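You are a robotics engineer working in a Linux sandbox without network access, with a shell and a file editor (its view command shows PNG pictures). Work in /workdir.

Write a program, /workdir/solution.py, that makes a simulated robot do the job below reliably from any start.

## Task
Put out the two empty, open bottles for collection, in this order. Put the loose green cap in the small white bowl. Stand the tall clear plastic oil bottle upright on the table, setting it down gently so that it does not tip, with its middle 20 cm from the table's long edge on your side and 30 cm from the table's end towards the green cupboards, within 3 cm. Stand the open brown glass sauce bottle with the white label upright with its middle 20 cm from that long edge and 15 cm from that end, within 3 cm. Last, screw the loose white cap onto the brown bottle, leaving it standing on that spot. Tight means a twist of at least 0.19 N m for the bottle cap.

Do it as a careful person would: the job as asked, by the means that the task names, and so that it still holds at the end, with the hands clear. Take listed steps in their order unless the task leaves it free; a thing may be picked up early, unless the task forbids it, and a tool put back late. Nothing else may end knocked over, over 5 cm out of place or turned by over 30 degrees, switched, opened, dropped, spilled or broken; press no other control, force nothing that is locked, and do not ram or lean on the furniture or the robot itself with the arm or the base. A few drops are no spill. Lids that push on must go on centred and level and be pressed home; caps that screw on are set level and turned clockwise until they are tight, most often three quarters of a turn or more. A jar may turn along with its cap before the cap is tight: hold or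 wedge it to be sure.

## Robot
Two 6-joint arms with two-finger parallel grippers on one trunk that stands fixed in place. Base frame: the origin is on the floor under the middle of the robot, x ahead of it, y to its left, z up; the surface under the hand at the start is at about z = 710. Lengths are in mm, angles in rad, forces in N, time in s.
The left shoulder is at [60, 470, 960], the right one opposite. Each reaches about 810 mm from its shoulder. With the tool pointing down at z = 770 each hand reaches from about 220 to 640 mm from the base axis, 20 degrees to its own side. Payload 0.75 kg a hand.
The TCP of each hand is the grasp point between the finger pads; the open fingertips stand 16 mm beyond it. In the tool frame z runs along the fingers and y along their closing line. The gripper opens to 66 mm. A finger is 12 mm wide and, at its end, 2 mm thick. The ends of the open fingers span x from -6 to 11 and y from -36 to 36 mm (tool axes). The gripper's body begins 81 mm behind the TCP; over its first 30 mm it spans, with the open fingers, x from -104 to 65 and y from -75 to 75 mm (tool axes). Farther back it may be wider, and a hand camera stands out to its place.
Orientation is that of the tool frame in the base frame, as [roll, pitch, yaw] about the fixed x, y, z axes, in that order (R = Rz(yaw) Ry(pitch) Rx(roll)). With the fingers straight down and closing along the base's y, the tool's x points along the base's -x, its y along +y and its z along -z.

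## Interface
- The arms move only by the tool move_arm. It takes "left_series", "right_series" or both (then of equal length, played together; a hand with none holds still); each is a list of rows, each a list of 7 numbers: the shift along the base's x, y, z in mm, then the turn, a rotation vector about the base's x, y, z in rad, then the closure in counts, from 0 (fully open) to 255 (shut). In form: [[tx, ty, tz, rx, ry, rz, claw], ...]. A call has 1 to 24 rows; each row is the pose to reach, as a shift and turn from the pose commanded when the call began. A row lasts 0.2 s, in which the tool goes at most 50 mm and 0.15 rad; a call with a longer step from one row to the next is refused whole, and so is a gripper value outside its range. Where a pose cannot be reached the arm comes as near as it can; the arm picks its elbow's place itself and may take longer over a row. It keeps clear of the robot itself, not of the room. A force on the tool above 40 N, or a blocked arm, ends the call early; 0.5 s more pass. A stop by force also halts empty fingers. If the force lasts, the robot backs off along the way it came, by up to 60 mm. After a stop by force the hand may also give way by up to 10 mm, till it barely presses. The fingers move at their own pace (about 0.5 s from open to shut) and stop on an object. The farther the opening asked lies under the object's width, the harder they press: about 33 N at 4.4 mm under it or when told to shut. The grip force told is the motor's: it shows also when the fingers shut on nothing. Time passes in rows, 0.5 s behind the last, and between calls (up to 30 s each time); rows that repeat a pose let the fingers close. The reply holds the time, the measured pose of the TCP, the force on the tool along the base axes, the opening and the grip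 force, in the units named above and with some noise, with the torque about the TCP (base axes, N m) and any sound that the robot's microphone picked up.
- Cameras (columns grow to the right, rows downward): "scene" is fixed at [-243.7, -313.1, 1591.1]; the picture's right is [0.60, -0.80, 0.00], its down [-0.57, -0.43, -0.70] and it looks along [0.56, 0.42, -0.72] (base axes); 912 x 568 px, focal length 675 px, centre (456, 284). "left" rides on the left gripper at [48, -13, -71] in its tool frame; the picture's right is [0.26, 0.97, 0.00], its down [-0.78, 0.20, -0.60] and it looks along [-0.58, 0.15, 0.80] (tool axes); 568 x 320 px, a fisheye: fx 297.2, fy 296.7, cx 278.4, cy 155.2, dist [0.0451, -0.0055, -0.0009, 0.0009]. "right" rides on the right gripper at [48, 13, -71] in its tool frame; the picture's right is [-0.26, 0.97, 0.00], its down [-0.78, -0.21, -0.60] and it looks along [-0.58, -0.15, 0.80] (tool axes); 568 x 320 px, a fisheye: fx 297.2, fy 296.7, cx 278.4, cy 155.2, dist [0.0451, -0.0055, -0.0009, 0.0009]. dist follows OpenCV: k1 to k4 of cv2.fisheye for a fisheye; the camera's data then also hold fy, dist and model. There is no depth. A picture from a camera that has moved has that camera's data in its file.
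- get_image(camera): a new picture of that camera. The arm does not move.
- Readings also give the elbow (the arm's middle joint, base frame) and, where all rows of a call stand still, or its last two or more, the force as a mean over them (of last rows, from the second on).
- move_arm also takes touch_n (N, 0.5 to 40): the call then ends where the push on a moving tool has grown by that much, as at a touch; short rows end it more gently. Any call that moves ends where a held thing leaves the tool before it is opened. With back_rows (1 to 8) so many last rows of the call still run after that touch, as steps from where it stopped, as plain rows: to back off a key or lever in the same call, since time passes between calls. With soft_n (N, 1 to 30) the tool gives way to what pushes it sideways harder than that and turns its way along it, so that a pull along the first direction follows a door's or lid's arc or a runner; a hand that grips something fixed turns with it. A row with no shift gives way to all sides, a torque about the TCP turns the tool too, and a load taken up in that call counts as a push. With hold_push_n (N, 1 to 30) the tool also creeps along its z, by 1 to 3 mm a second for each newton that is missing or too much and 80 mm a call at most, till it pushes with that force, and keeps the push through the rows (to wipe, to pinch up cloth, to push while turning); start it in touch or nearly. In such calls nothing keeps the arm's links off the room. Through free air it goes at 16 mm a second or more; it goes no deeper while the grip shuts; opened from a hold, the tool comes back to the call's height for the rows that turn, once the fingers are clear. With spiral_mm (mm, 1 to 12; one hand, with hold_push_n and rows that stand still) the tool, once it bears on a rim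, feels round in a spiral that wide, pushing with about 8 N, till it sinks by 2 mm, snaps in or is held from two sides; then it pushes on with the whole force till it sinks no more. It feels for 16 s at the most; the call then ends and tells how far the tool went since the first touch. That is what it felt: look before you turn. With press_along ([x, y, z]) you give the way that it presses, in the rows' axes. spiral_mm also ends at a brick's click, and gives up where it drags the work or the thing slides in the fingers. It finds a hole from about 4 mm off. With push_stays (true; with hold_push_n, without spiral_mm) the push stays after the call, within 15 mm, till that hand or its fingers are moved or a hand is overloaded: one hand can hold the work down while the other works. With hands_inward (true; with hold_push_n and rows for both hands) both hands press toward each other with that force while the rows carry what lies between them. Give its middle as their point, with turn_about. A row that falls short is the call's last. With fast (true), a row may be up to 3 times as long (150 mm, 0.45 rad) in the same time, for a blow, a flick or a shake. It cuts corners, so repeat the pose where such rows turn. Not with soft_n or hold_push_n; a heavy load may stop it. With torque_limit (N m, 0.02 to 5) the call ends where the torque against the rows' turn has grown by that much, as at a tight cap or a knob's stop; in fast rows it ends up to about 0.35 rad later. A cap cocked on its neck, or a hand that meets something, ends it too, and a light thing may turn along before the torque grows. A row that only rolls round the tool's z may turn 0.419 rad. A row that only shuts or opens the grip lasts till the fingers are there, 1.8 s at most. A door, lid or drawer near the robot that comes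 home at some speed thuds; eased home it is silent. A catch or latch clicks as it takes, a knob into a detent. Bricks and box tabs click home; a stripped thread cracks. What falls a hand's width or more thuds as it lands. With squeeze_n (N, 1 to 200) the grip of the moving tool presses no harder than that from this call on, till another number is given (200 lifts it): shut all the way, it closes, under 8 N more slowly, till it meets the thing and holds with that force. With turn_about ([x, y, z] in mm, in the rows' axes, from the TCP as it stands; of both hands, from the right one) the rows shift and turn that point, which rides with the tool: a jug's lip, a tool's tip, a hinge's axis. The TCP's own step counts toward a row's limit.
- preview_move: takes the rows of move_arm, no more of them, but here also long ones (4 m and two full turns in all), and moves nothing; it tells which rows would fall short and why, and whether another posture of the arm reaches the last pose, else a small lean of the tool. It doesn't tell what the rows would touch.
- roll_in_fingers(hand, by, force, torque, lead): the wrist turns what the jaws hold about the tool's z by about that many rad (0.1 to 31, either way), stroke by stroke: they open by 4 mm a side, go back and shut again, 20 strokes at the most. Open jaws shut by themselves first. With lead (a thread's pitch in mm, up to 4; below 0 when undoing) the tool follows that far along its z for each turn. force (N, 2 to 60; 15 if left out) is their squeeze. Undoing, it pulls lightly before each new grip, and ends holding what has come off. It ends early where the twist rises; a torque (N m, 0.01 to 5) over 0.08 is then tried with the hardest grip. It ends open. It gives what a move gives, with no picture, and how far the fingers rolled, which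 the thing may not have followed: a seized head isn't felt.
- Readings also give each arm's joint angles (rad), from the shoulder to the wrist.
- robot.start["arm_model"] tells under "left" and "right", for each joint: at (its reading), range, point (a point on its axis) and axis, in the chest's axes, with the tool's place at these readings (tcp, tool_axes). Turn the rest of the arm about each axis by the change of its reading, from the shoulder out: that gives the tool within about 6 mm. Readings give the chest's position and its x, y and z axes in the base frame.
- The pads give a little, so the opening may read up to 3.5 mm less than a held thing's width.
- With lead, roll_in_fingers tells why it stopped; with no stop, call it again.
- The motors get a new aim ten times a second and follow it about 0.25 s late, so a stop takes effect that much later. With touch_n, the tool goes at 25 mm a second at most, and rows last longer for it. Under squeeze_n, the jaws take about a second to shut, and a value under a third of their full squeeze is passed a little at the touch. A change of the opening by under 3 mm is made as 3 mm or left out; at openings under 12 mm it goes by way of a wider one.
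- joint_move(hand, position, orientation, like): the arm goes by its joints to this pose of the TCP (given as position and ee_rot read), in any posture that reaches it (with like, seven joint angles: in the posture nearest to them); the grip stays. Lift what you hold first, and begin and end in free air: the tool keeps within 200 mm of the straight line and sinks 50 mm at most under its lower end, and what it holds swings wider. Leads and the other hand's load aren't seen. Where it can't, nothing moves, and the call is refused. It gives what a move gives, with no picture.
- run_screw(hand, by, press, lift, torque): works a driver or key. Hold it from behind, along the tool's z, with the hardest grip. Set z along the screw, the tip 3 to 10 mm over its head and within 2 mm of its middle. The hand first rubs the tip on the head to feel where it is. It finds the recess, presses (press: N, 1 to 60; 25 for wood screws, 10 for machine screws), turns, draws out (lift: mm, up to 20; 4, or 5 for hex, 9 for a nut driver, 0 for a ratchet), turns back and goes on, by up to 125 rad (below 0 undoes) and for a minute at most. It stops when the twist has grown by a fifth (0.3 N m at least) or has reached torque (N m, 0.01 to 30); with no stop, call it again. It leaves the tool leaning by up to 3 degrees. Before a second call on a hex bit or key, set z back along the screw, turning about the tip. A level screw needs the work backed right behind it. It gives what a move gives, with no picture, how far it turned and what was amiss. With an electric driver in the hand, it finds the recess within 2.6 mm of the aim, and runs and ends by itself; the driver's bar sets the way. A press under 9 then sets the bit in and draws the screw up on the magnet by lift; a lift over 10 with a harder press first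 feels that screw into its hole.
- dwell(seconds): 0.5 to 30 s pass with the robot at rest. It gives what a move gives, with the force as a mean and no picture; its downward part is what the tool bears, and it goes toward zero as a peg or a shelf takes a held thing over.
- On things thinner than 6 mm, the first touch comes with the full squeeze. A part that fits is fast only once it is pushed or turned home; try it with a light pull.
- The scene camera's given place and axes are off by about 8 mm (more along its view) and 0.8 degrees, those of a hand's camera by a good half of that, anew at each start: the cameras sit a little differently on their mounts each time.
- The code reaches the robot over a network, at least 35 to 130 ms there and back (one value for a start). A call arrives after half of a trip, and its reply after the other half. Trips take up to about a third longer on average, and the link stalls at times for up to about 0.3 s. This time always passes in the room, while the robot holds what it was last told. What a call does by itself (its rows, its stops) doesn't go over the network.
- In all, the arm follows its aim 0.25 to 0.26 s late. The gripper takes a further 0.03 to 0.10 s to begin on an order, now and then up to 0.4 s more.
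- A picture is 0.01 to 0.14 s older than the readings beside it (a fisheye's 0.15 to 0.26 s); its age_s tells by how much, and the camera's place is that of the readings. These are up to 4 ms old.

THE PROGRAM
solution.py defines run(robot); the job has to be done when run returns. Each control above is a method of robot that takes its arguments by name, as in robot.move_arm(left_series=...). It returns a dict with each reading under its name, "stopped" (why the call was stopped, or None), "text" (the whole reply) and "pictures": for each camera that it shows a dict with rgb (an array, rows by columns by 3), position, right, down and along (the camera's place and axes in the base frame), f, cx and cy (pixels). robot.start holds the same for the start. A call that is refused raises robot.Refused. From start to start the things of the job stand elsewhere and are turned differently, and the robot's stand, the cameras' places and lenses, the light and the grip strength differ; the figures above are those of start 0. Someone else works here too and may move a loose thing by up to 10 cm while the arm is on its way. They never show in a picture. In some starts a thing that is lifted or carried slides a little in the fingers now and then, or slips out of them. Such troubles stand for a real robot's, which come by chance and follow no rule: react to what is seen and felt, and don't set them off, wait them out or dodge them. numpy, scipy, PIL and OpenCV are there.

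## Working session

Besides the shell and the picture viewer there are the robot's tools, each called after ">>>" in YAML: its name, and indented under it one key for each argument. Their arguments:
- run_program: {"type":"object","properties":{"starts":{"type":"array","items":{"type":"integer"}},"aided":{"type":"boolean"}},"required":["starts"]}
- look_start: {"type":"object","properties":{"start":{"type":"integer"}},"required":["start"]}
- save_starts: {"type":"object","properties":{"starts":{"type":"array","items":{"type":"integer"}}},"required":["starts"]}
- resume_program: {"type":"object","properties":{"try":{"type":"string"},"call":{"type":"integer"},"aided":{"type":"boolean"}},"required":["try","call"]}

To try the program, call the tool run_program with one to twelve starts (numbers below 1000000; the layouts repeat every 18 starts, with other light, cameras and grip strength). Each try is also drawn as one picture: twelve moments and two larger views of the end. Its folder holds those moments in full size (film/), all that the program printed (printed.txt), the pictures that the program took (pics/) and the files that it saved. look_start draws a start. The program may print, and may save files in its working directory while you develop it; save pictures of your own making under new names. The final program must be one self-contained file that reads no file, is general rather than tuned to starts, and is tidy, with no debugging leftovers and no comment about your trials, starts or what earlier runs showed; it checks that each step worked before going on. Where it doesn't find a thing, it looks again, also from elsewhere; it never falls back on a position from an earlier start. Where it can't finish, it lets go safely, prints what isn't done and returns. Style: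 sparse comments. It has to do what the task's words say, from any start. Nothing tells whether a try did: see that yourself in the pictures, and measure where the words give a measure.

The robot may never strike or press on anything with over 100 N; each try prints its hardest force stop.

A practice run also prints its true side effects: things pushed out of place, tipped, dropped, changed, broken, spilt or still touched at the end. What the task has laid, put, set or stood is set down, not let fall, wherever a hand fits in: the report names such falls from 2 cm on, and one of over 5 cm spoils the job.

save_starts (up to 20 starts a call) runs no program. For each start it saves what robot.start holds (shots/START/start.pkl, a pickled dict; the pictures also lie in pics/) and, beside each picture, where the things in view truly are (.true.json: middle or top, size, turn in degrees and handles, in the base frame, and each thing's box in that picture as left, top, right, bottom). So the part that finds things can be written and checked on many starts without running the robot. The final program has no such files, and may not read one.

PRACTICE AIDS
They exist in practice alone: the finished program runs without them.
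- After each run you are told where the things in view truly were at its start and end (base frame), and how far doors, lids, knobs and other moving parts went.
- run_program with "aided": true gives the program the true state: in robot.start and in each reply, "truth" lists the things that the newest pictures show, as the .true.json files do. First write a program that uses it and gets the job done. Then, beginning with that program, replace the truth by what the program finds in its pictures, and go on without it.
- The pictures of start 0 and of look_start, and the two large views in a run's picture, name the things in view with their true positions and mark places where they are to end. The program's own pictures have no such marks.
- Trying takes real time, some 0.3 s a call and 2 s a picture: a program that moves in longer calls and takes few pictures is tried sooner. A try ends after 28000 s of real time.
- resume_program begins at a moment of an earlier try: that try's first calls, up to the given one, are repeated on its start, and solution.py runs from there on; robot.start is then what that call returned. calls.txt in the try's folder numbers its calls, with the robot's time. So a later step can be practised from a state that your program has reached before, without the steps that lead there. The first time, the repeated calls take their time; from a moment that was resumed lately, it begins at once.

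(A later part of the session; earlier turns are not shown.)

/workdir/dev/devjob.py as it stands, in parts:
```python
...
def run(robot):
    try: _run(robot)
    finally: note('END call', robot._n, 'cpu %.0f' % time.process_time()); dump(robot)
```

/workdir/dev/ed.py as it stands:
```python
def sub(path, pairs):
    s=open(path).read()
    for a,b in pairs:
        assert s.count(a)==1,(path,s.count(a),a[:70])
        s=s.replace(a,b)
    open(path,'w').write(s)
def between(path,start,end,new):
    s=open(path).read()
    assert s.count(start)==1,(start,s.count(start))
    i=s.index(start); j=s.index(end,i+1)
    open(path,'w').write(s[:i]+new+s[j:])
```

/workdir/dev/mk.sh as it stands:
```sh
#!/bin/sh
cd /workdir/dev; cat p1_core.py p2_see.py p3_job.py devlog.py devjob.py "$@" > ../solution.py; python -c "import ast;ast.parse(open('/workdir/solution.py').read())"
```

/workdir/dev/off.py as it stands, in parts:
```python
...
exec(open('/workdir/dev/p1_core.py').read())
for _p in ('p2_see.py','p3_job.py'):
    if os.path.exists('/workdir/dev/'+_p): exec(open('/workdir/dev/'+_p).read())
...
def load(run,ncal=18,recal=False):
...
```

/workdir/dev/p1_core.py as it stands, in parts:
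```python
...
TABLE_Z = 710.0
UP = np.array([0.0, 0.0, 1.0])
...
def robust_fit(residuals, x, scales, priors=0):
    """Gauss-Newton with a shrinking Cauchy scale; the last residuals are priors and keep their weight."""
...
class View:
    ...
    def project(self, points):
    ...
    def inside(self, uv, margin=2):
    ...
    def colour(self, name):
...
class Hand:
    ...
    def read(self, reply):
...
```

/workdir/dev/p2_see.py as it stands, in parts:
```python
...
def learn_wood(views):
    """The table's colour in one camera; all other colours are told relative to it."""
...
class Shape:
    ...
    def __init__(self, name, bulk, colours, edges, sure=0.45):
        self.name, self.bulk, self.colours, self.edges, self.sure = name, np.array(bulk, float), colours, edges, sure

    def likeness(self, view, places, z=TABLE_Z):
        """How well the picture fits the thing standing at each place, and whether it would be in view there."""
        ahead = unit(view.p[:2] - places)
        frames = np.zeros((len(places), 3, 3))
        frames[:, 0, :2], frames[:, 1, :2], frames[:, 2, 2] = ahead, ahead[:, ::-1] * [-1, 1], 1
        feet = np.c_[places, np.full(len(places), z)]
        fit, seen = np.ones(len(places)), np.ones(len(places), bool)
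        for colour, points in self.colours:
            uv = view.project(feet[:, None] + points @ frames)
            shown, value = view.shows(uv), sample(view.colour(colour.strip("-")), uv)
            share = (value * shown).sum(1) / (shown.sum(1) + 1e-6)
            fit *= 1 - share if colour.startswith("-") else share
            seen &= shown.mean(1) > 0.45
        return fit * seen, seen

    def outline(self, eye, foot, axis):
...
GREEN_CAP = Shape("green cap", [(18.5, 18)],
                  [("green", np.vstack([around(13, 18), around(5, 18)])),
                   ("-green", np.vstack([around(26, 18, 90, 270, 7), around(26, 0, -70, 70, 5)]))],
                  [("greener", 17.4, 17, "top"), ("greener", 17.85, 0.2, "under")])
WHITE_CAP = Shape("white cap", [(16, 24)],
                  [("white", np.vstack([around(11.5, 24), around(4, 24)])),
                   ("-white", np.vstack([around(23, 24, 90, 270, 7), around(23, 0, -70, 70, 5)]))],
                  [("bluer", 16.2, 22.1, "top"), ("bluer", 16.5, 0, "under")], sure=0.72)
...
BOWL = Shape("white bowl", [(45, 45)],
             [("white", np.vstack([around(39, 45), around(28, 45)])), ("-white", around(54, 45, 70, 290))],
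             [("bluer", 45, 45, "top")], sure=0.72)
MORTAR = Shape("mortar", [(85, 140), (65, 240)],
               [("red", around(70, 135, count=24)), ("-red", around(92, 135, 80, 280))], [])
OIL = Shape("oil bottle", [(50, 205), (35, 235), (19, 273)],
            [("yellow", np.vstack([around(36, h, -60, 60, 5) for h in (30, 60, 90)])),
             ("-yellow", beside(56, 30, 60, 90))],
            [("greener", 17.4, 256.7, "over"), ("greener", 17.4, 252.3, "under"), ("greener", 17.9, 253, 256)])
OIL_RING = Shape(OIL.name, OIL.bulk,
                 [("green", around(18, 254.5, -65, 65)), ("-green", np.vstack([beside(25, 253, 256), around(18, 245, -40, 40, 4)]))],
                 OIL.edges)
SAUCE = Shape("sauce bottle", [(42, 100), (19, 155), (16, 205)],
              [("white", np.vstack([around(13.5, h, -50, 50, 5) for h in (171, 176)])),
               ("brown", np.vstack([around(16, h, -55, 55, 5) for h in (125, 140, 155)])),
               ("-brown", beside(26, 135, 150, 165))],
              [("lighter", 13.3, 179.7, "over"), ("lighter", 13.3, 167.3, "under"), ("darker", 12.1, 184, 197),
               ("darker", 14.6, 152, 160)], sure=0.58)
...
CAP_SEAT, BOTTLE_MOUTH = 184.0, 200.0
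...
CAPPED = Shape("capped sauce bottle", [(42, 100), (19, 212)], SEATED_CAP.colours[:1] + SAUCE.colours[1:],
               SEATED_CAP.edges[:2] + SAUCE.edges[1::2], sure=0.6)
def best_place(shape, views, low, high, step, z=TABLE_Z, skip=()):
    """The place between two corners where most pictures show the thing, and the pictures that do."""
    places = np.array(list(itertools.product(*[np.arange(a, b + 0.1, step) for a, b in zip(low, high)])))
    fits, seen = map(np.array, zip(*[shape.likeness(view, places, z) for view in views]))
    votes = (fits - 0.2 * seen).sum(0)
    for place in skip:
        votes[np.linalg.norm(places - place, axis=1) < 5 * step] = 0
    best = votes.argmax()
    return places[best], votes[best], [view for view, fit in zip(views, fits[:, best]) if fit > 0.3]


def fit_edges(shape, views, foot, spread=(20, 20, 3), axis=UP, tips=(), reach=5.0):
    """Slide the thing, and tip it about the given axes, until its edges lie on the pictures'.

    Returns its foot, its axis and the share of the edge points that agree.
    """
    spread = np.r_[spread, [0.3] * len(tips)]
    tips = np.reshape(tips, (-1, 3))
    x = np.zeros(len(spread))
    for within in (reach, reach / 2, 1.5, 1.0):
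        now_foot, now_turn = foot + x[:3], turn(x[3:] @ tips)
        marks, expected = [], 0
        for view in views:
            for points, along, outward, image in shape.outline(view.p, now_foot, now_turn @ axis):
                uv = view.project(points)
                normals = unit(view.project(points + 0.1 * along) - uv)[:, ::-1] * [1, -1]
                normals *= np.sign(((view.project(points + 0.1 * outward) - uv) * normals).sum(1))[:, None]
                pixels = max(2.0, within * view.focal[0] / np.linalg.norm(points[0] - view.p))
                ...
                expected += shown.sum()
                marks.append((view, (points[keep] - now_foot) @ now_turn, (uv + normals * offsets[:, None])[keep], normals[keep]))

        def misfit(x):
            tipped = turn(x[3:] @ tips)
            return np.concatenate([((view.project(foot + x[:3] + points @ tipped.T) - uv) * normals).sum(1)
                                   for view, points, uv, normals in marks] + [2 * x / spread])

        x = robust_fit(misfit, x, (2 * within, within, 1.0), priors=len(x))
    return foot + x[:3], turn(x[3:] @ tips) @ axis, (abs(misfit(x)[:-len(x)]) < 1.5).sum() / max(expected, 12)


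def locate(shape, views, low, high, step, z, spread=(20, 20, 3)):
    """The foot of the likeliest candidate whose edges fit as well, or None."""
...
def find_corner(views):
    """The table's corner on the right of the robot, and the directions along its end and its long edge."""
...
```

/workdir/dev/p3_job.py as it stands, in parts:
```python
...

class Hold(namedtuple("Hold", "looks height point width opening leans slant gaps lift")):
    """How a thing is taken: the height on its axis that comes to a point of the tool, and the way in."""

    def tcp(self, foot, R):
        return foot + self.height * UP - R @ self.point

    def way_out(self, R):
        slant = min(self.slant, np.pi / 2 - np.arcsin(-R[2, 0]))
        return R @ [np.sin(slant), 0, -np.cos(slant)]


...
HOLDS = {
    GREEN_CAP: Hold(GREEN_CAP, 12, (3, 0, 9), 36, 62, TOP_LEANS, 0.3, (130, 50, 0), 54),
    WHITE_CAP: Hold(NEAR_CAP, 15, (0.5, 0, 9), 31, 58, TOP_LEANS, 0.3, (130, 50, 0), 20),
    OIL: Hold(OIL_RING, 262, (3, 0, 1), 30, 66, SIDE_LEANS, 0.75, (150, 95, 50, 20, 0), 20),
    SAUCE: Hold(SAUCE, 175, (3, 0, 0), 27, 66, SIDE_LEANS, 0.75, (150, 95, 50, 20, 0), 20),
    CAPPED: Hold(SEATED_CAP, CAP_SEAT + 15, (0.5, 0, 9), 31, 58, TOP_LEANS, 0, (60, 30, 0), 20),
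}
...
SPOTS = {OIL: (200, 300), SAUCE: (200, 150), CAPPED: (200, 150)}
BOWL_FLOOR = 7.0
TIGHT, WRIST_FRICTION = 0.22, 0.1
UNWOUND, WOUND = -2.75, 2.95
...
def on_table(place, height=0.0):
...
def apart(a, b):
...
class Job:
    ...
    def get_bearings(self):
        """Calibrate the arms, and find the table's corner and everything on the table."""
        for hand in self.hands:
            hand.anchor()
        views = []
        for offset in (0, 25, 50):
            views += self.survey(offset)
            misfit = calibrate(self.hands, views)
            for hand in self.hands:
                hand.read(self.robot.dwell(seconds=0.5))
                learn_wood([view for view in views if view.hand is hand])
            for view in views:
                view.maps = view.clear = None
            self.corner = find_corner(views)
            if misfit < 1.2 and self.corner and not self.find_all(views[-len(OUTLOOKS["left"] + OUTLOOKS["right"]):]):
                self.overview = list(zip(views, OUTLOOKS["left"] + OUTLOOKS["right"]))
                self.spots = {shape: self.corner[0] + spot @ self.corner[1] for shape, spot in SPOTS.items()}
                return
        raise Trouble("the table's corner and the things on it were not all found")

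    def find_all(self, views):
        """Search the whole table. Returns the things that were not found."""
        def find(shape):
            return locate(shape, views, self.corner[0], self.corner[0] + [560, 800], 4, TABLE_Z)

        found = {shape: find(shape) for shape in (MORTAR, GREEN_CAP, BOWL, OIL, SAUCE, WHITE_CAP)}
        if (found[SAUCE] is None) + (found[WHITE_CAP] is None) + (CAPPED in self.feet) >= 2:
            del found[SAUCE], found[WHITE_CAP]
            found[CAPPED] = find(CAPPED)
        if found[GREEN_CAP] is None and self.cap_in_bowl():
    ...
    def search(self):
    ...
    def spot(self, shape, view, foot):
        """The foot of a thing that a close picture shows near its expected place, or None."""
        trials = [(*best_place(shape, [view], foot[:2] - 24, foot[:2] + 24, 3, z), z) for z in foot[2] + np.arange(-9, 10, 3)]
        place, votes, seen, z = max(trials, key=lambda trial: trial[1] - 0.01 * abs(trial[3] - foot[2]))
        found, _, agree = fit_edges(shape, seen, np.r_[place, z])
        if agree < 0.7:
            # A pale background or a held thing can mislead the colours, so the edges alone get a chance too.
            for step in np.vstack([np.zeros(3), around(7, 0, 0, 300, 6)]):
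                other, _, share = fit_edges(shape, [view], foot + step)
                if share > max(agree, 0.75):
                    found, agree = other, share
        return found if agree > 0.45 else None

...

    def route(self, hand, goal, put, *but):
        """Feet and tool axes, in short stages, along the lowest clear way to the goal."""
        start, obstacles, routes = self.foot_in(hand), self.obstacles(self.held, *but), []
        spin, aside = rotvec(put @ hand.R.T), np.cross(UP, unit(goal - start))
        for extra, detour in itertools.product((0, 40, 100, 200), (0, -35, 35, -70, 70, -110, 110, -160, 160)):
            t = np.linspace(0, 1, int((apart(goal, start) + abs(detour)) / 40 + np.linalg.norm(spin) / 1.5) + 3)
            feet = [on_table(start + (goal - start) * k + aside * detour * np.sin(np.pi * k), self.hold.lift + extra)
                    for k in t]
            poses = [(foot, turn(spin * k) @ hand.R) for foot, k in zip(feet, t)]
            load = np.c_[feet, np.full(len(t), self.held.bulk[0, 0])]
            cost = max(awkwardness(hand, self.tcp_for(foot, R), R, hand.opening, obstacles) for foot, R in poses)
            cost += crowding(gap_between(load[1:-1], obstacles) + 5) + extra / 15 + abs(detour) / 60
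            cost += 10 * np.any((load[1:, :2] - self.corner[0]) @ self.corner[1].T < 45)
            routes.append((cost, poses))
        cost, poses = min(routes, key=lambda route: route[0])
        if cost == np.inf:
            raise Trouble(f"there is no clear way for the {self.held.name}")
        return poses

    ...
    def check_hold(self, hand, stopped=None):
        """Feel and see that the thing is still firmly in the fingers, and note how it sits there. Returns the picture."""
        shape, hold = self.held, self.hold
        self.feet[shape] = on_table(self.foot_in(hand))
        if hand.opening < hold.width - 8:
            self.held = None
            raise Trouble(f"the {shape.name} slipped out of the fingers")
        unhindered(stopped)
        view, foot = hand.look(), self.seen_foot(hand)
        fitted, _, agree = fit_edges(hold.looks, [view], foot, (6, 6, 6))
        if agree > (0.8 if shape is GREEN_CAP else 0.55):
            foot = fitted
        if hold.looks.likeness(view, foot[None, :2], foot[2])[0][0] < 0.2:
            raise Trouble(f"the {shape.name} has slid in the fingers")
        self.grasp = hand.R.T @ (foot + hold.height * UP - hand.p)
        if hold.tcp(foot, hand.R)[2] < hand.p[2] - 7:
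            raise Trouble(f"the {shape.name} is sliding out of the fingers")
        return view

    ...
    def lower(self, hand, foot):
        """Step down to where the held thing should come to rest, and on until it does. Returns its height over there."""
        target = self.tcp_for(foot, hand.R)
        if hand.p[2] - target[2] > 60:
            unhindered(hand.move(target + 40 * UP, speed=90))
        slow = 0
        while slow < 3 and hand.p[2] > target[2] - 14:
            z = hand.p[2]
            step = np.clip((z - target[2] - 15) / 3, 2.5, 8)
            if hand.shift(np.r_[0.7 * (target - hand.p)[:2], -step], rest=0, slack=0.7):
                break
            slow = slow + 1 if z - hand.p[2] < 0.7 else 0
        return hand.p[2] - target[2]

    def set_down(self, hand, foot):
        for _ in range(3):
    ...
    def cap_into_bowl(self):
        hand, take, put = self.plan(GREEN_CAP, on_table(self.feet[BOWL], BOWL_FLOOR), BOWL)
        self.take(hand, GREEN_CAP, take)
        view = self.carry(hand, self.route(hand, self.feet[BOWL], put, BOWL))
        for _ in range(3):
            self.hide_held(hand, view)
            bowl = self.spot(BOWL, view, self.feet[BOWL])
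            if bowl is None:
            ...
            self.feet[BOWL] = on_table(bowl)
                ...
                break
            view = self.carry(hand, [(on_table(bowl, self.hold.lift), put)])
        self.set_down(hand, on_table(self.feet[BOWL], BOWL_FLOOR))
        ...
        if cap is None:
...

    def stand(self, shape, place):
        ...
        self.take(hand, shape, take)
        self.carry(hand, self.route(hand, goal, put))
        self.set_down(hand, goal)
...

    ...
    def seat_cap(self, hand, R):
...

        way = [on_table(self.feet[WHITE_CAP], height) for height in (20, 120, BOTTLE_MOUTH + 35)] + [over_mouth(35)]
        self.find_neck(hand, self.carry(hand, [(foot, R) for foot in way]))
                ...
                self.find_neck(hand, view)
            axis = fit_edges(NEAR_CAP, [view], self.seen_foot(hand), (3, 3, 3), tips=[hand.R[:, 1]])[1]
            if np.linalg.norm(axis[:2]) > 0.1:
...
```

View /tmp/a.png

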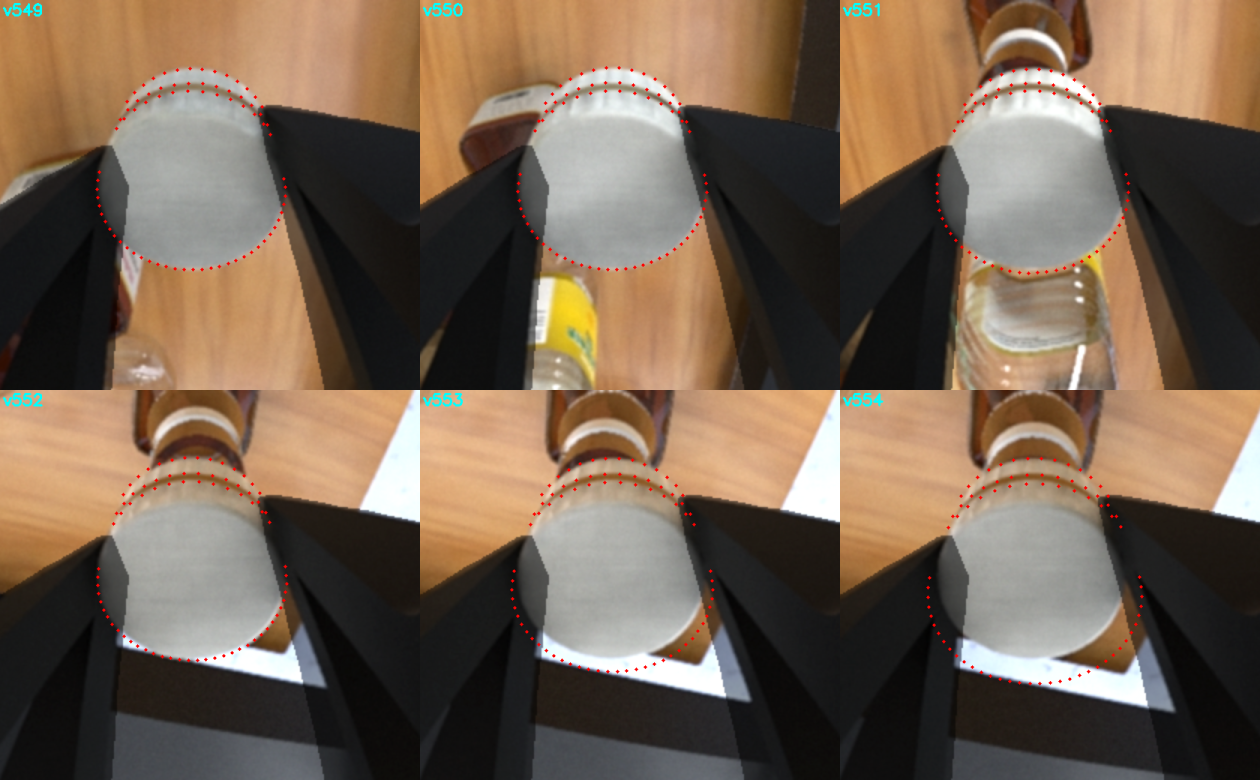

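```bash
cd /workdir/dev; python - <<'EOF'
from ed import *
sub('p2_see.py',[
('''    def likeness(self, view, places, z=TABLE_Z):
        """How well the picture fits the thing standing at each place, and whether it would be in view there."""
''','''    def likeness(self, view, places, z=TABLE_Z):
        """How well what shows of it fits the thing standing at each place, and whether enough would show there."""
'''),
('''            share = (value * shown).sum(1) / (shown.sum(1) + 1e-6)
            fit *= 1 - share if colour.startswith("-") else share
            seen &= shown.mean(1) > 0.45
        return fit * seen, seen
''','''            value = 1 - value if colour.startswith("-") else value
            fit *= 1 - ((1 - value) * shown).sum(1) / (shown.sum(1) + 1e-6)
            seen &= shown.mean(1) > 0.45
        return fit, seen
'''),
('''    fits, seen = map(np.array, zip(*[shape.likeness(view, places, z) for view in views]))
    votes = (fits - 0.2 * seen).sum(0)
''','''    fits, votes = np.zeros((len(views), len(places))), np.zeros(len(places))
    for view, row in zip(views, fits):
        in_view = np.flatnonzero(view.inside(view.project(np.c_[places, np.full(len(places), z + shape.height)]), -60))
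        for first in range(0, len(in_view), 2000):
            part = in_view[first:first + 2000]
            fit, seen = shape.likeness(view, places[part], z)
            row[part] = fit * seen
            votes[part] += (fit - 0.2) * seen
'''),
('''        self.name, self.bulk, self.colours, self.edges, self.sure = name, np.array(bulk, float), colours, edges, sure
''','''        self.name, self.bulk, self.colours, self.edges, self.sure = name, np.array(bulk, float), colours, edges, sure
        self.height = colours[0][1][:, 2].mean()
'''),
('for within in (reach, reach / 2, 1.5, 1.0):','for within in (reach, reach / 2, min(reach, 1.5), min(reach, 1.0)):'),
('''        x = robust_fit(misfit, x, (2 * within, within, 1.0), priors=len(x))''','''        x = robust_fit(misfit, x, np.maximum((2 * within, within, 1), 1), priors=len(x))'''),
])
sub('p3_job.py',[
('''        fitted, _, agree = fit_edges(hold.looks, [view], foot, (6, 6, 6))
''','''        fitted, _, agree = max((fit_edges(hold.looks, [view], foot, (6, 6, 6), reach=reach) for reach in (0.6, 2, 5)),
                               key=lambda fit: fit[2])
'''),
('if agree < 0.7:','if agree < 0.85:'),
('if share > max(agree, 0.75):','if share > max(agree + 0.05, 0.75):'),
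('tips=[hand.R[:, 1]])[1]','tips=[hand.R[:, 1]], reach=2)[1]'),
('''                self.spots = {shape: self.corner[0] + spot''','''                for view in views:
                    view.maps = None
                self.spots = {shape: self.corner[0] + spot'''),
])
EOF
cat > c19.py <<'EOF'
from off import *
import resource,time
for run in sys.argv[2:]:
    H,V,T=load(run)
    for s in H: learn_wood([v for v in V[:18] if v.hand is H[s]])
    corner=find_corner(V[:18])[0]
    ts=[float(l.split()[0]) for l in open(f'/workdir/runs/{run}/notes.txt') if 'FIND_ALL' in l]
    for t in ts[:int(sys.argv[1])]:
        k=max(i for i,v in enumerate(V) if v.t<=t+0.05); vs=V[k-17:k+1]
        tr={}
        for v in vs: tr.update(v.truth)
        out=[]; t0=time.time()
        for shape,name in ((OIL,'sunflower oil bottle'),(OIL_RING,'sunflower oil bottle')):
            place,votes,seen=best_place(shape,vs,corner,corner+[560,800],4)
            f,_,a=fit_edges(shape,seen,np.r_[place,710])
            out.append('votes %.1f seen %d agree %.2f err %s'%(votes,len(seen),a,(f-tr[name]['centre'])[:2].round()))
        print(run,int(t),' | '.join(out),'%.1fs'%(time.time()-t0))
        for v in vs: v.maps=None
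EOF
python c19.py 5 027_start28 027_start11 027_start16 025_start4 025_start9; grep -h -A1 "hold.*green" ../runs/027_start1[1-7]/notes.txt ../runs/026*/notes.txt| grep -v "hold\|--" | head -0; for r in ../runs/02[67]*; do grep -m1 LOWERED $r/notes.txt; done
```

```text
027_start28 80 votes 4.0 seen 11 agree 0.95 err [-4. -5.] | votes 3.2 seen 6 agree 0.95 err [-4. -5.] 1.4s
027_start28 335 votes 1.1 seen 4 agree 0.46 err [-6. -2.] | votes 3.0 seen 5 agree 0.74 err [-6. -4.] 1.5s
027_start28 412 votes 1.6 seen 5 agree 0.96 err [-2. -3.] | votes 3.0 seen 6 agree 0.65 err [-4. -4.] 1.5s
027_start28 538 votes 1.2 seen 5 agree 0.54 err [-5. -2.] | votes 3.0 seen 5 agree 0.77 err [-5. -4.] 1.5s
027_start28 623 votes 1.5 seen 5 agree 0.91 err [-2. -3.] | votes 2.9 seen 6 agree 0.69 err [-4. -4.] 1.6s
027_start11 79 votes 2.7 seen 9 agree 0.95 err [-2. -1.] | votes 2.8 seen 5 agree 0.95 err [-2. -1.] 1.5s
027_start16 83 votes 4.0 seen 11 agree 0.94 err [ 0. -9.] | votes 2.4 seen 4 agree 0.94 err [ 0. -9.] 1.4s
025_start4 82 votes 3.5 seen 11 agree 0.96 err [-1. -0.] | votes 4.6 seen 7 agree 0.96 err [-1. -0.] 1.6s
025_start4 270 votes 3.2 seen 9 agree 0.93 err [ 0. -0.] | votes 3.2 seen 5 agree 0.94 err [ 0. -0.] 1.6s
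025_start9 82 votes 2.7 seen 8 agree 0.15 err [24. 17.] | votes 2.3 seen 5 agree 0.95 err [ 2. -3.] 1.3s
025_start9 416 votes 1.5 seen 5 agree 0.96 err [ 1. -2.] | votes 2.8 seen 6 agree 0.92 err [ 2. -3.] 1.6s
025_start9 696 votes 1.2 seen 5 agree 0.96 err [ 1. -2.] | votes 2.6 seen 5 agree 0.90 err [ 2. -3.] 1.8s
025_start9 769 votes 1.5 seen 3 agree 0.81 err [ 3. -2.] | votes 1.5 seen 4 agree 0.94 err [ 2. -2.] 1.9s
 134.5 LOWERED 0.8 [429.1 252.  733.6] F [ 8.8 -2.6 15.5] call 87
 139.9 LOWERED 7.5 [282.2 189.9 739.2] F [ 11.5 -13.6  27.3] call 91
 139.9 LOWERED -1.0 [386.3 261.4 738.7] F [ 5.3 -2.2 25.3] call 92
 143.5 LOWERED 0.9 [372.  304.3 737.3] F [10.6 -2.9 18. ] call 92
 136.3 LOWERED 6.9 [342.  161.2 736.6] F [ 5.5 -6.4 19.4] call 86
 144.7 LOWERED -1.0 [362.5 288.6 737.2] F [ 4.3 -1.8 22.1] call 92
 142.0 LOWERED 3.2 [294.  257.6 738.8] F [ 5.2 -4.5 29.4] call 98
 137.0 LOWERED -1.8 [320.7 264.5 735.9] F [ 1.3  2.4 28.3] call 94
 144.9 LOWERED -0.8 [422.3 259.8 737.6] F [ 7.7 -4.  17.3] call 99
 144.5 LOWERED -0.6 [327.3 332.9 738.2] F [ 1.7 -1.6  7.1] call 97
 130.7 LOWERED -0.1 [338.5 241.9 739. ] F [ 1.8 -2.7 27.4] call 89
 141.5 LOWERED -0.1 [295.4 279.5 738.4] F [ 3.1 -2.   4.8] call 90
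 134.4 LOWERED -1.8 [344.3 244.7 736.3] F [ 4.8 -0.4 22.9] call 90
 145.8 LOWERED 1.8 [322.1 290.7 736.2] F [ 7.9 -5.6 28.9] call 101
```

```bash
cd /workdir/dev; python - <<'EOF'
from ed import *
sub('p3_job.py',[
('''        def find(shape):
            return locate(shape, views, self.corner[0], self.corner[0] + [560, 800], 4, TABLE_Z)

        found = {shape: find(shape) for shape in (MORTAR, GREEN_CAP, BOWL, OIL, SAUCE, WHITE_CAP)}
''','''        def find(shape):
            return locate(shape, views, self.corner[0], self.corner[0] + [560, 800], 4, TABLE_Z)

        found = {shape: find(shape) for shape in (MORTAR, GREEN_CAP, BOWL, OIL, SAUCE, WHITE_CAP)}
        if found[OIL] is None:
            found[OIL] = find(OIL_RING)
'''),
('''            slow = slow + 1 if z - hand.p[2] < 0.7 else 0
''','''            slow = slow + 1 if z - hand.p[2] < 0.7 else 0
            if slow and hand.force[2] > 22:
                break
'''),
])
sub('p2_see.py',[('("greener", 17.9, 253, 256)])','("greener", 17.9, 253, 256)], sure=0.6)'),
('                 OIL.edges)','                 OIL.edges, sure=0.6)')])
EOF
cat > c20.py <<'EOF'
from off import *
import re
SH={'white cap':(WHITE_CAP,'bottle cap',12),'oil bottle':(OIL,'sunflower oil bottle',136),'sauce bottle':(SAUCE,'fish sauce bottle',100),'green cap':(GREEN_CAP,'lid',9)}
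for run in sys.argv[1:]:
    if not os.path.exists(f'/workdir/runs/{run}/log.pkl'): continue
    H,V,T=load(run)
    for s in H: learn_wood([v for v in V[:18] if v.hand is H[s]])
    L=open(f'/workdir/runs/{run}/notes.txt').read().split('\n'); grasp=None; stats={}
    for n,line in enumerate(L):
        m=re.search(r'hold v(\d+) (\w+ \w+) pt \[(.*?)\]',line)
        if not m or m[2] not in SH: continue
        v=V[int(m[1])]; shape,name,h=SH[m[2]]; hold=HOLDS[shape]
        first='TOOK' in L[n+1]
        if first: grasp=np.array(m[3].split(),float); g0=grasp
        foot=v.tool_p+v.tool_R@grasp-hold.height*UP
        f,_,a=max((fit_edges(hold.looks,[v],foot,(6,6,6),reach=r) for r in (0.6,2,5)),key=lambda x:x[2])
        if a>(0.8 if shape is GREEN_CAP else .55): foot=f
        like=hold.looks.likeness(v,foot[None,:2],foot[2])[0][0]
        grasp=v.tool_R.T@(foot+hold.height*UP-v.tool_p)
        stats.setdefault(m[2],[]).append((a,like,np.linalg.norm(grasp-g0),np.linalg.norm(np.array(m[3].split(),float)-g0)))
        v.maps=None
    print(run,' | '.join('%s n%d a%.2f l%.2f d%.1f old%.1f'%(k[:5],len(r),*np.min(r,0)[:2],*np.max(r,0)[2:]) for k,r in stats.items()))
EOF
python c20.py $(cd ../runs; ls -d 026* 027*)
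```

```text
026_start0 green n8 a0.89 l1.00 d1.9 old1.6 | oil b n8 a0.95 l0.86 d1.0 old1.0 | sauce n10 a0.67 l0.79 d1.7 old1.2 | white n8 a0.93 l0.58 d2.1 old2.4
026_start1 green n8 a0.84 l1.00 d4.2 old3.7 | oil b n6 a1.00 l0.99 d1.5 old0.7 | sauce n8 a0.76 l0.78 d1.3 old0.6 | white n8 a0.96 l0.45 d0.4 old2.6
026_start3 green n9 a1.00 l0.99 d1.2 old0.6 | oil b n6 a1.00 l1.00 d2.8 old1.9 | sauce n6 a0.79 l0.82 d1.2 old1.1 | white n8 a0.95 l0.56 d1.9 old2.5
026_start5 green n9 a0.97 l1.00 d1.6 old0.7 | oil b n8 a1.00 l1.00 d1.0 old1.1 | sauce n9 a0.66 l0.75 d1.6 old0.9 | white n8 a0.90 l0.55 d1.3 old1.8
026_start6 green n7 a0.84 l1.00 d4.3 old4.7 | oil b n6 a0.95 l1.00 d1.3 old0.6 | sauce n9 a0.72 l0.81 d2.2 old1.3 | white n8 a0.95 l0.50 d2.1 old2.1
026_start7 green n10 a0.78 l1.00 d1.0 old0.8 | oil b n6 a0.95 l0.89 d1.3 old0.9 | sauce n7 a0.80 l0.74 d1.8 old2.5 | white n8 a0.91 l0.54 d1.8 old4.5
027_start11 green n8 a0.94 l1.00 d1.0 old0.4 | oil b n8 a0.89 l0.75 d3.6 old5.5 | sauce n7 a0.77 l0.88 d1.5 old1.3 | white n8 a0.85 l0.75 d1.4 old8.3
027_start12 green n9 a0.89 l1.00 d0.9 old0.4 | oil b n6 a1.00 l0.93 d1.4 old1.3 | sauce n6 a0.72 l0.82 d1.4 old0.9 | white n11 a0.86 l0.56 d2.6 old2.3
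027_start14 green n10 a0.94 l1.00 d1.4 old5.7 | oil b n6 a1.00 l0.91 d1.6 old1.1 | sauce n7 a0.73 l0.82 d1.1 old2.2 | white n8 a0.96 l0.57 d0.6 old3.2
027_start15 green n7 a1.00 l1.00 d1.3 old0.9 | oil b n8 a0.95 l1.00 d1.2 old0.8 | sauce n10 a0.75 l0.73 d1.6 old0.9 | white n14 a0.95 l0.44 d1.1 old2.6
027_start16 green n9 a0.94 l1.00 d0.5 old0.4 | oil b n8 a0.95 l1.00 d1.2 old2.5 | sauce n8 a0.74 l0.79 d3.6 old2.8 | white n8 a0.90 l0.83 d3.1 old2.5
027_start17 green n9 a0.86 l1.00 d0.9 old0.4 | oil b n8 a0.95 l0.89 d1.2 old1.1 | sauce n10 a0.76 l0.74 d1.6 old1.6 | white n8 a0.88 l0.45 d2.2 old3.3
027_start28 green n9 a0.86 l1.00 d4.6 old3.8 | oil b n8 a0.89 l0.91 d2.6 old2.2 | sauce n14 a0.77 l0.49 d1.1 old1.1 | white n45 a0.88 l0.57 d2.3 old11.5
```

```bash
cd /workdir/dev; cat > c21.py <<'EOF'
from off import *
import resource,time
N={GREEN_CAP:'lid',BOWL:'small bowl',OIL:'sunflower oil bottle',SAUCE:'fish sauce bottle',CAPPED:'fish sauce bottle',WHITE_CAP:'bottle cap',MORTAR:'wooden mortar'}
for run in sys.argv[2:]:
    if not os.path.exists(f'/workdir/runs/{run}/log.pkl'): continue
    H,V,T=load(run)
    for s in H: learn_wood([v for v in V[:18] if v.hand is H[s]])
    job=Job.__new__(Job); job.corner=find_corner(V[:18]); job.feet={}
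    ts=[float(l.split()[0]) for l in open(f'/workdir/runs/{run}/notes.txt') if 'FIND_ALL' in l]
    out=[]
    for t in ts[:int(sys.argv[1])]:
        k=max(i for i,v in enumerate(V) if v.t<=t+0.05); vs=V[k-17:k+1]
        tr={}
        for v in V[:k+1]: tr.update(v.truth)
        job.feet={}
        miss=job.find_all(vs)
        e={s.name:np.linalg.norm(f[:2]-tr[N[s]]['centre'][:2]) for s,f in job.feet.items() if N[s] in tr}
        out.append('%d:%s%s%s'%(t,'ok' if not miss else [s.name for s in miss],'C' if CAPPED in job.feet else '',''.join(' %s %.0f'%(k,x) for k,x in e.items() if x>9)+('' if MORTAR in job.feet else ' nomortar')))
        for v in vs: v.maps=None
    print(run,' '.join(out),flush=True)
EOF
(python c21.py 7 $(cd ../runs; ls -d 025* 026*) > /tmp/o1 &  python c21.py 7 $(cd ../runs; ls -d 027*) > /tmp/o2; wait); cat /tmp/o1 /tmp/o2
```

```text
Still running in the background as job /tmp/bash_jobs.1000/d90ff4686046 (pid 6514).
```

```bash
cat /tmp/bash_jobs.1000/d90ff4686046/stdout /tmp/bash_jobs.1000/d90ff4686046/stderr
```

```text
027_start11 79:ok
027_start12 81:ok
027_start14 82:ok mortar 12 oil bottle 11
027_start15 79:ok
027_start16 83:ok mortar 11
027_start17 80:ok mortar 13
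027_start28 80:ok mortar 13 335:ok mortar 13 412:ok mortar 13 538:ok mortar 13 623:ok mortar 11 742:ok mortar 13 866:ok mortar 13
```

```bash
cd /workdir/dev; cat /tmp/o1; timeout 550 python c21.py 8 025_start0 025_start8 025_start9 025_start10 025_start4 026_start0 026_start1 026_start3 026_start5 026_start6 026_start7
```

```text
025_start0 83:ok mortar 10 207:ok mortar 14 336:ok mortar 10 557:ok mortar 10 677:ok mortar 10 941:okC mortar 10 1014:okC mortar 10 1117:okC mortar 10
025_start8 84:ok mortar 12 317:ok mortar 20 390:ok mortar 14 672:okC mortar 23 747:okC mortar 17
025_start9 82:ok 416:ok 696:okC 769:okC
025_start10 83:ok mortar 10 478:okC mortar 10 554:okC mortar 13 oil bottle 10 630:okC mortar 13
025_start4 82:ok mortar 10 270:ok mortar 10
026_start0 83:ok mortar 17 311:ok mortar 15
026_start1 81:ok
026_start3 85:ok
026_start5 84:ok
026_start6 80:ok sauce bottle 10
026_start7 85:ok mortar 18 white bowl 9
```

```bash
cd /workdir/dev; python - <<'EOF'
import pickle,glob,numpy as np
for f in sorted(glob.glob('../runs/02[0-7]_*/log.pkl')):
    d=pickle.load(open(f,'rb')); last={t['name']:(np.array(t['centre']),0) for t in d['start'].get('truth') or [] if 'centre' in t}
    out=[]
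    for v in d['views']:
        for t in v['truth'] or []:
            if 'centre' not in t: continue
            c=np.array(t['centre'])
            if t['name'] in last:
                c0,t0=last[t['name']]
                if np.linalg.norm(c-c0)>12 and abs(c[2]-c0[2])<3 and v['opening']>50: out.append('%s t%.0f-%.0f by %s'%(t['name'],t0,v['t'],(c-c0)[:2]))
            last[t['name']]=(c,v['t'])
    if out: print(f.split('/')[2],out[:4])
EOF
```

```text
020_start0 ['lime t150-150 by [ 80. -10.]', 'lime t150-152 by [-80.  10.]', 'lime t152-152 by [ 80. -10.]', 'lime t152-153 by [-80.  10.]']
020_start1 ['egg t228-228 by [ 33. -29.]', 'egg t229-229 by [ 33. -29.]', 'egg t231-231 by [ 33. -29.]']
020_start2 ['lime t158-158 by [ 80. -10.]', 'lime t158-159 by [-80.  10.]', 'lime t159-159 by [ 80. -10.]', 'lime t159-172 by [-80.  10.]']
020_start5 ['lime t162-162 by [ 80. -10.]', 'lime t162-164 by [-80.  10.]', 'lime t164-164 by [ 80. -10.]', 'lime t164-169 by [-80.  10.]']
020_start6 ['lime t230-230 by [ 80. -10.]', 'lime t230-231 by [-80.  10.]', 'lime t231-231 by [ 80. -10.]', 'lime t231-233 by [-80.  10.]']
020_start7 ['lime t220-220 by [ 80. -10.]', 'lime t220-222 by [-80.  10.]', 'lime t222-222 by [ 80. -10.]']
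020_start8 ['lime t163-163 by [ 80. -10.]', 'lime t163-164 by [-80.  10.]', 'lime t164-164 by [ 80. -10.]', 'lime t164-166 by [-80.  10.]']
025_start0 ['lime t411-411 by [ 80. -10.]', 'lime t411-412 by [-80.  10.]', 'lime t412-412 by [ 80. -10.]', 'lime t412-415 by [-80.  10.]']
025_start10 ['lime t174-174 by [ 80. -10.]', 'lime t174-176 by [-80.  10.]', 'lime t176-176 by [ 80. -10.]', 'lime t222-222 by [ 80. -10.]']
025_start2 ['lime t162-162 by [ 80. -10.]', 'lime t162-163 by [-80.  10.]', 'lime t163-163 by [ 80. -10.]', 'lime t163-166 by [-80.  10.]']
025_start4 ['egg t344-346 by [-37.  33.]']
025_start8 ['lime t172-172 by [ 80. -10.]', 'lime t172-174 by [-80.  10.]', 'lime t174-174 by [ 80. -10.]', 'lime t174-175 by [-80.  10.]']
025_start9 ['lime t248-248 by [ 80. -10.]', 'lime t248-249 by [-80.  10.]', 'lime t249-249 by [ 80. -10.]']
026_start0 ['lime t168-168 by [ 80. -10.]', 'lime t168-169 by [-80.  10.]', 'lime t169-169 by [ 80. -10.]', 'lime t169-172 by [-80.  10.]']
026_start1 ['egg t238-238 by [ 33. -29.]', 'egg t239-239 by [ 33. -29.]', 'egg t241-241 by [ 33. -29.]']
026_start5 ['lime t172-172 by [ 80. -10.]', 'lime t172-174 by [-80.  10.]', 'lime t174-174 by [ 80. -10.]', 'lime t174-186 by [-80.  10.]']
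026_start6 ['lime t232-232 by [ 80. -10.]', 'lime t232-233 by [-80.  10.]', 'lime t233-233 by [ 80. -10.]', 'lime t233-237 by [-80.  10.]']
026_start7 ['lime t241-241 by [ 80. -10.]', 'lime t241-244 by [-80.  10.]', 'lime t244-244 by [ 80. -10.]']
027_start11 ['lime t183-183 by [ 80. -10.]', 'lime t183-193 by [-80.  10.]', 'lime t193-193 by [ 80. -10.]', 'egg t249-251 by [-38.  33.]']
027_start12 ['egg t225-227 by [-37.  33.]', 'egg t227-232 by [-37.  33.]']
027_start14 ['egg t237-239 by [-37.  33.]']
027_start15 ['lime t160-160 by [ 80. -10.]', 'lime t160-162 by [-80.  10.]', 'lime t162-162 by [ 80. -10.]', 'lime t162-163 by [-80.  10.]']
027_start16 ['lime t178-178 by [ 80. -10.]', 'lime t178-190 by [-80.  10.]', 'lime t190-190 by [ 80. -10.]', 'lime t190-198 by [-80.  10.]']
027_start17 ['lime t170-170 by [ 80. -10.]', 'lime t170-171 by [-80.  10.]', 'lime t171-171 by [ 80. -10.]', 'egg t219-220 by [-37.  33.]']
027_start28 ['lime t186-186 by [ 80. -10.]', 'lime t186-197 by [-80.  10.]', 'lime t197-197 by [ 80. -10.]', 'egg t245-245 by [ 33. -29.]']
```

```bash
cd /workdir/dev; cat > c22.py <<'EOF'
import pickle,glob,numpy as np,sys
for f in sorted(glob.glob('../runs/%s_*/log.pkl'%sys.argv[1])):
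    d=pickle.load(open(f,'rb')); last={t['name']:(np.array(t['centre']),0) for t in d['start'].get('truth') or [] if 'centre' in t}
    out=[]
    for v in d['views']:
        for t in v['truth'] or []:
            if 'centre' not in t or t['name'] not in ('lid','small bowl','sunflower oil bottle','fish sauce bottle','bottle cap'): continue
            c=np.array(t['centre'])
            if t['name'] in last:
                c0,t0=last[t['name']]
                if np.linalg.norm(c-c0)>12 and abs(c[2]-c0[2])<3 and v['opening']>50: out.append('%s t%.0f-%.0f by %s'%(t['name'],t0,v['t'],(c-c0)[:2]))
            last[t['name']]=(c,v['t'])
    if out: print(f.split('/')[2],out[:4])
EOF
python c22.py '02[0-7]'
```

```text
(no output)
```

```bash
cd /workdir/dev; python - <<'EOF'
from ed import *
P='p3_job.py'
sub(P,[
('''            feet = [on_table(start + (goal - start) * k + aside * detour * np.sin(np.pi * k), self.hold.lift + extra)
                    for k in t]
''','''            places = [start + (goal - start) * k + aside * detour * np.sin(np.pi * k) for k in t]
            feet = [on_table(place, extra + (height if apart(place, goal) < 110 else LIFT)) for place in places]
'''),
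('''    def route(self, hand, goal, put, *but):
        """Feet and tool axes, in short stages, along the lowest clear way to the goal."""''','''    def route(self, hand, goal, height, put, *but):
        """Feet and tool axes, in short stages, along the lowest clear way to that height over the goal."""'''),
('self.route(hand, self.feet[BOWL], put, BOWL)','self.route(hand, self.feet[BOWL], OVER_BOWL, put, BOWL)'),
('[(on_table(bowl, self.hold.lift), put)]','[(on_table(bowl, OVER_BOWL), put)]'),
('self.route(hand, goal, put))','self.route(hand, goal, LIFT, put))'),
('BOWL_FLOOR = 7.0\n','LIFT, OVER_BOWL, BOWL_FLOOR = 20.0, 54.0, 7.0\n'),
('"looks height point width opening leans slant gaps lift"','"looks height point width opening leans slant gaps"'),
('(130, 50, 0), 54)','(130, 50, 0))'),('(130, 50, 0), 20)','(130, 50, 0))'),('(60, 30, 0), 20)','(60, 30, 0))'),
('0.75, (150, 95, 50, 20, 0), 20),\n    SAUCE','0.75, (150, 95, 50, 20, 0)),\n    SAUCE'),('(150, 95, 50, 20, 0), 20)','(150, 95, 50, 20, 0))'),
('for height in (20, 120, BOTTLE_MOUTH + 35)','for height in (LIFT, 120, BOTTLE_MOUTH + 35)'),
])
sub('devjob.py',[("'cpu %.0f' % time.process_time())","'cpu %.0f' % time.process_time(), 'MB %d' % (__import__('resource').getrusage(0).ru_maxrss // 1024))")])
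EOF
grep -n "lift" p3_job.py; ./mk.sh; rm -rf ../runs/00* ../runs/01*
```

```text
(no output)
```

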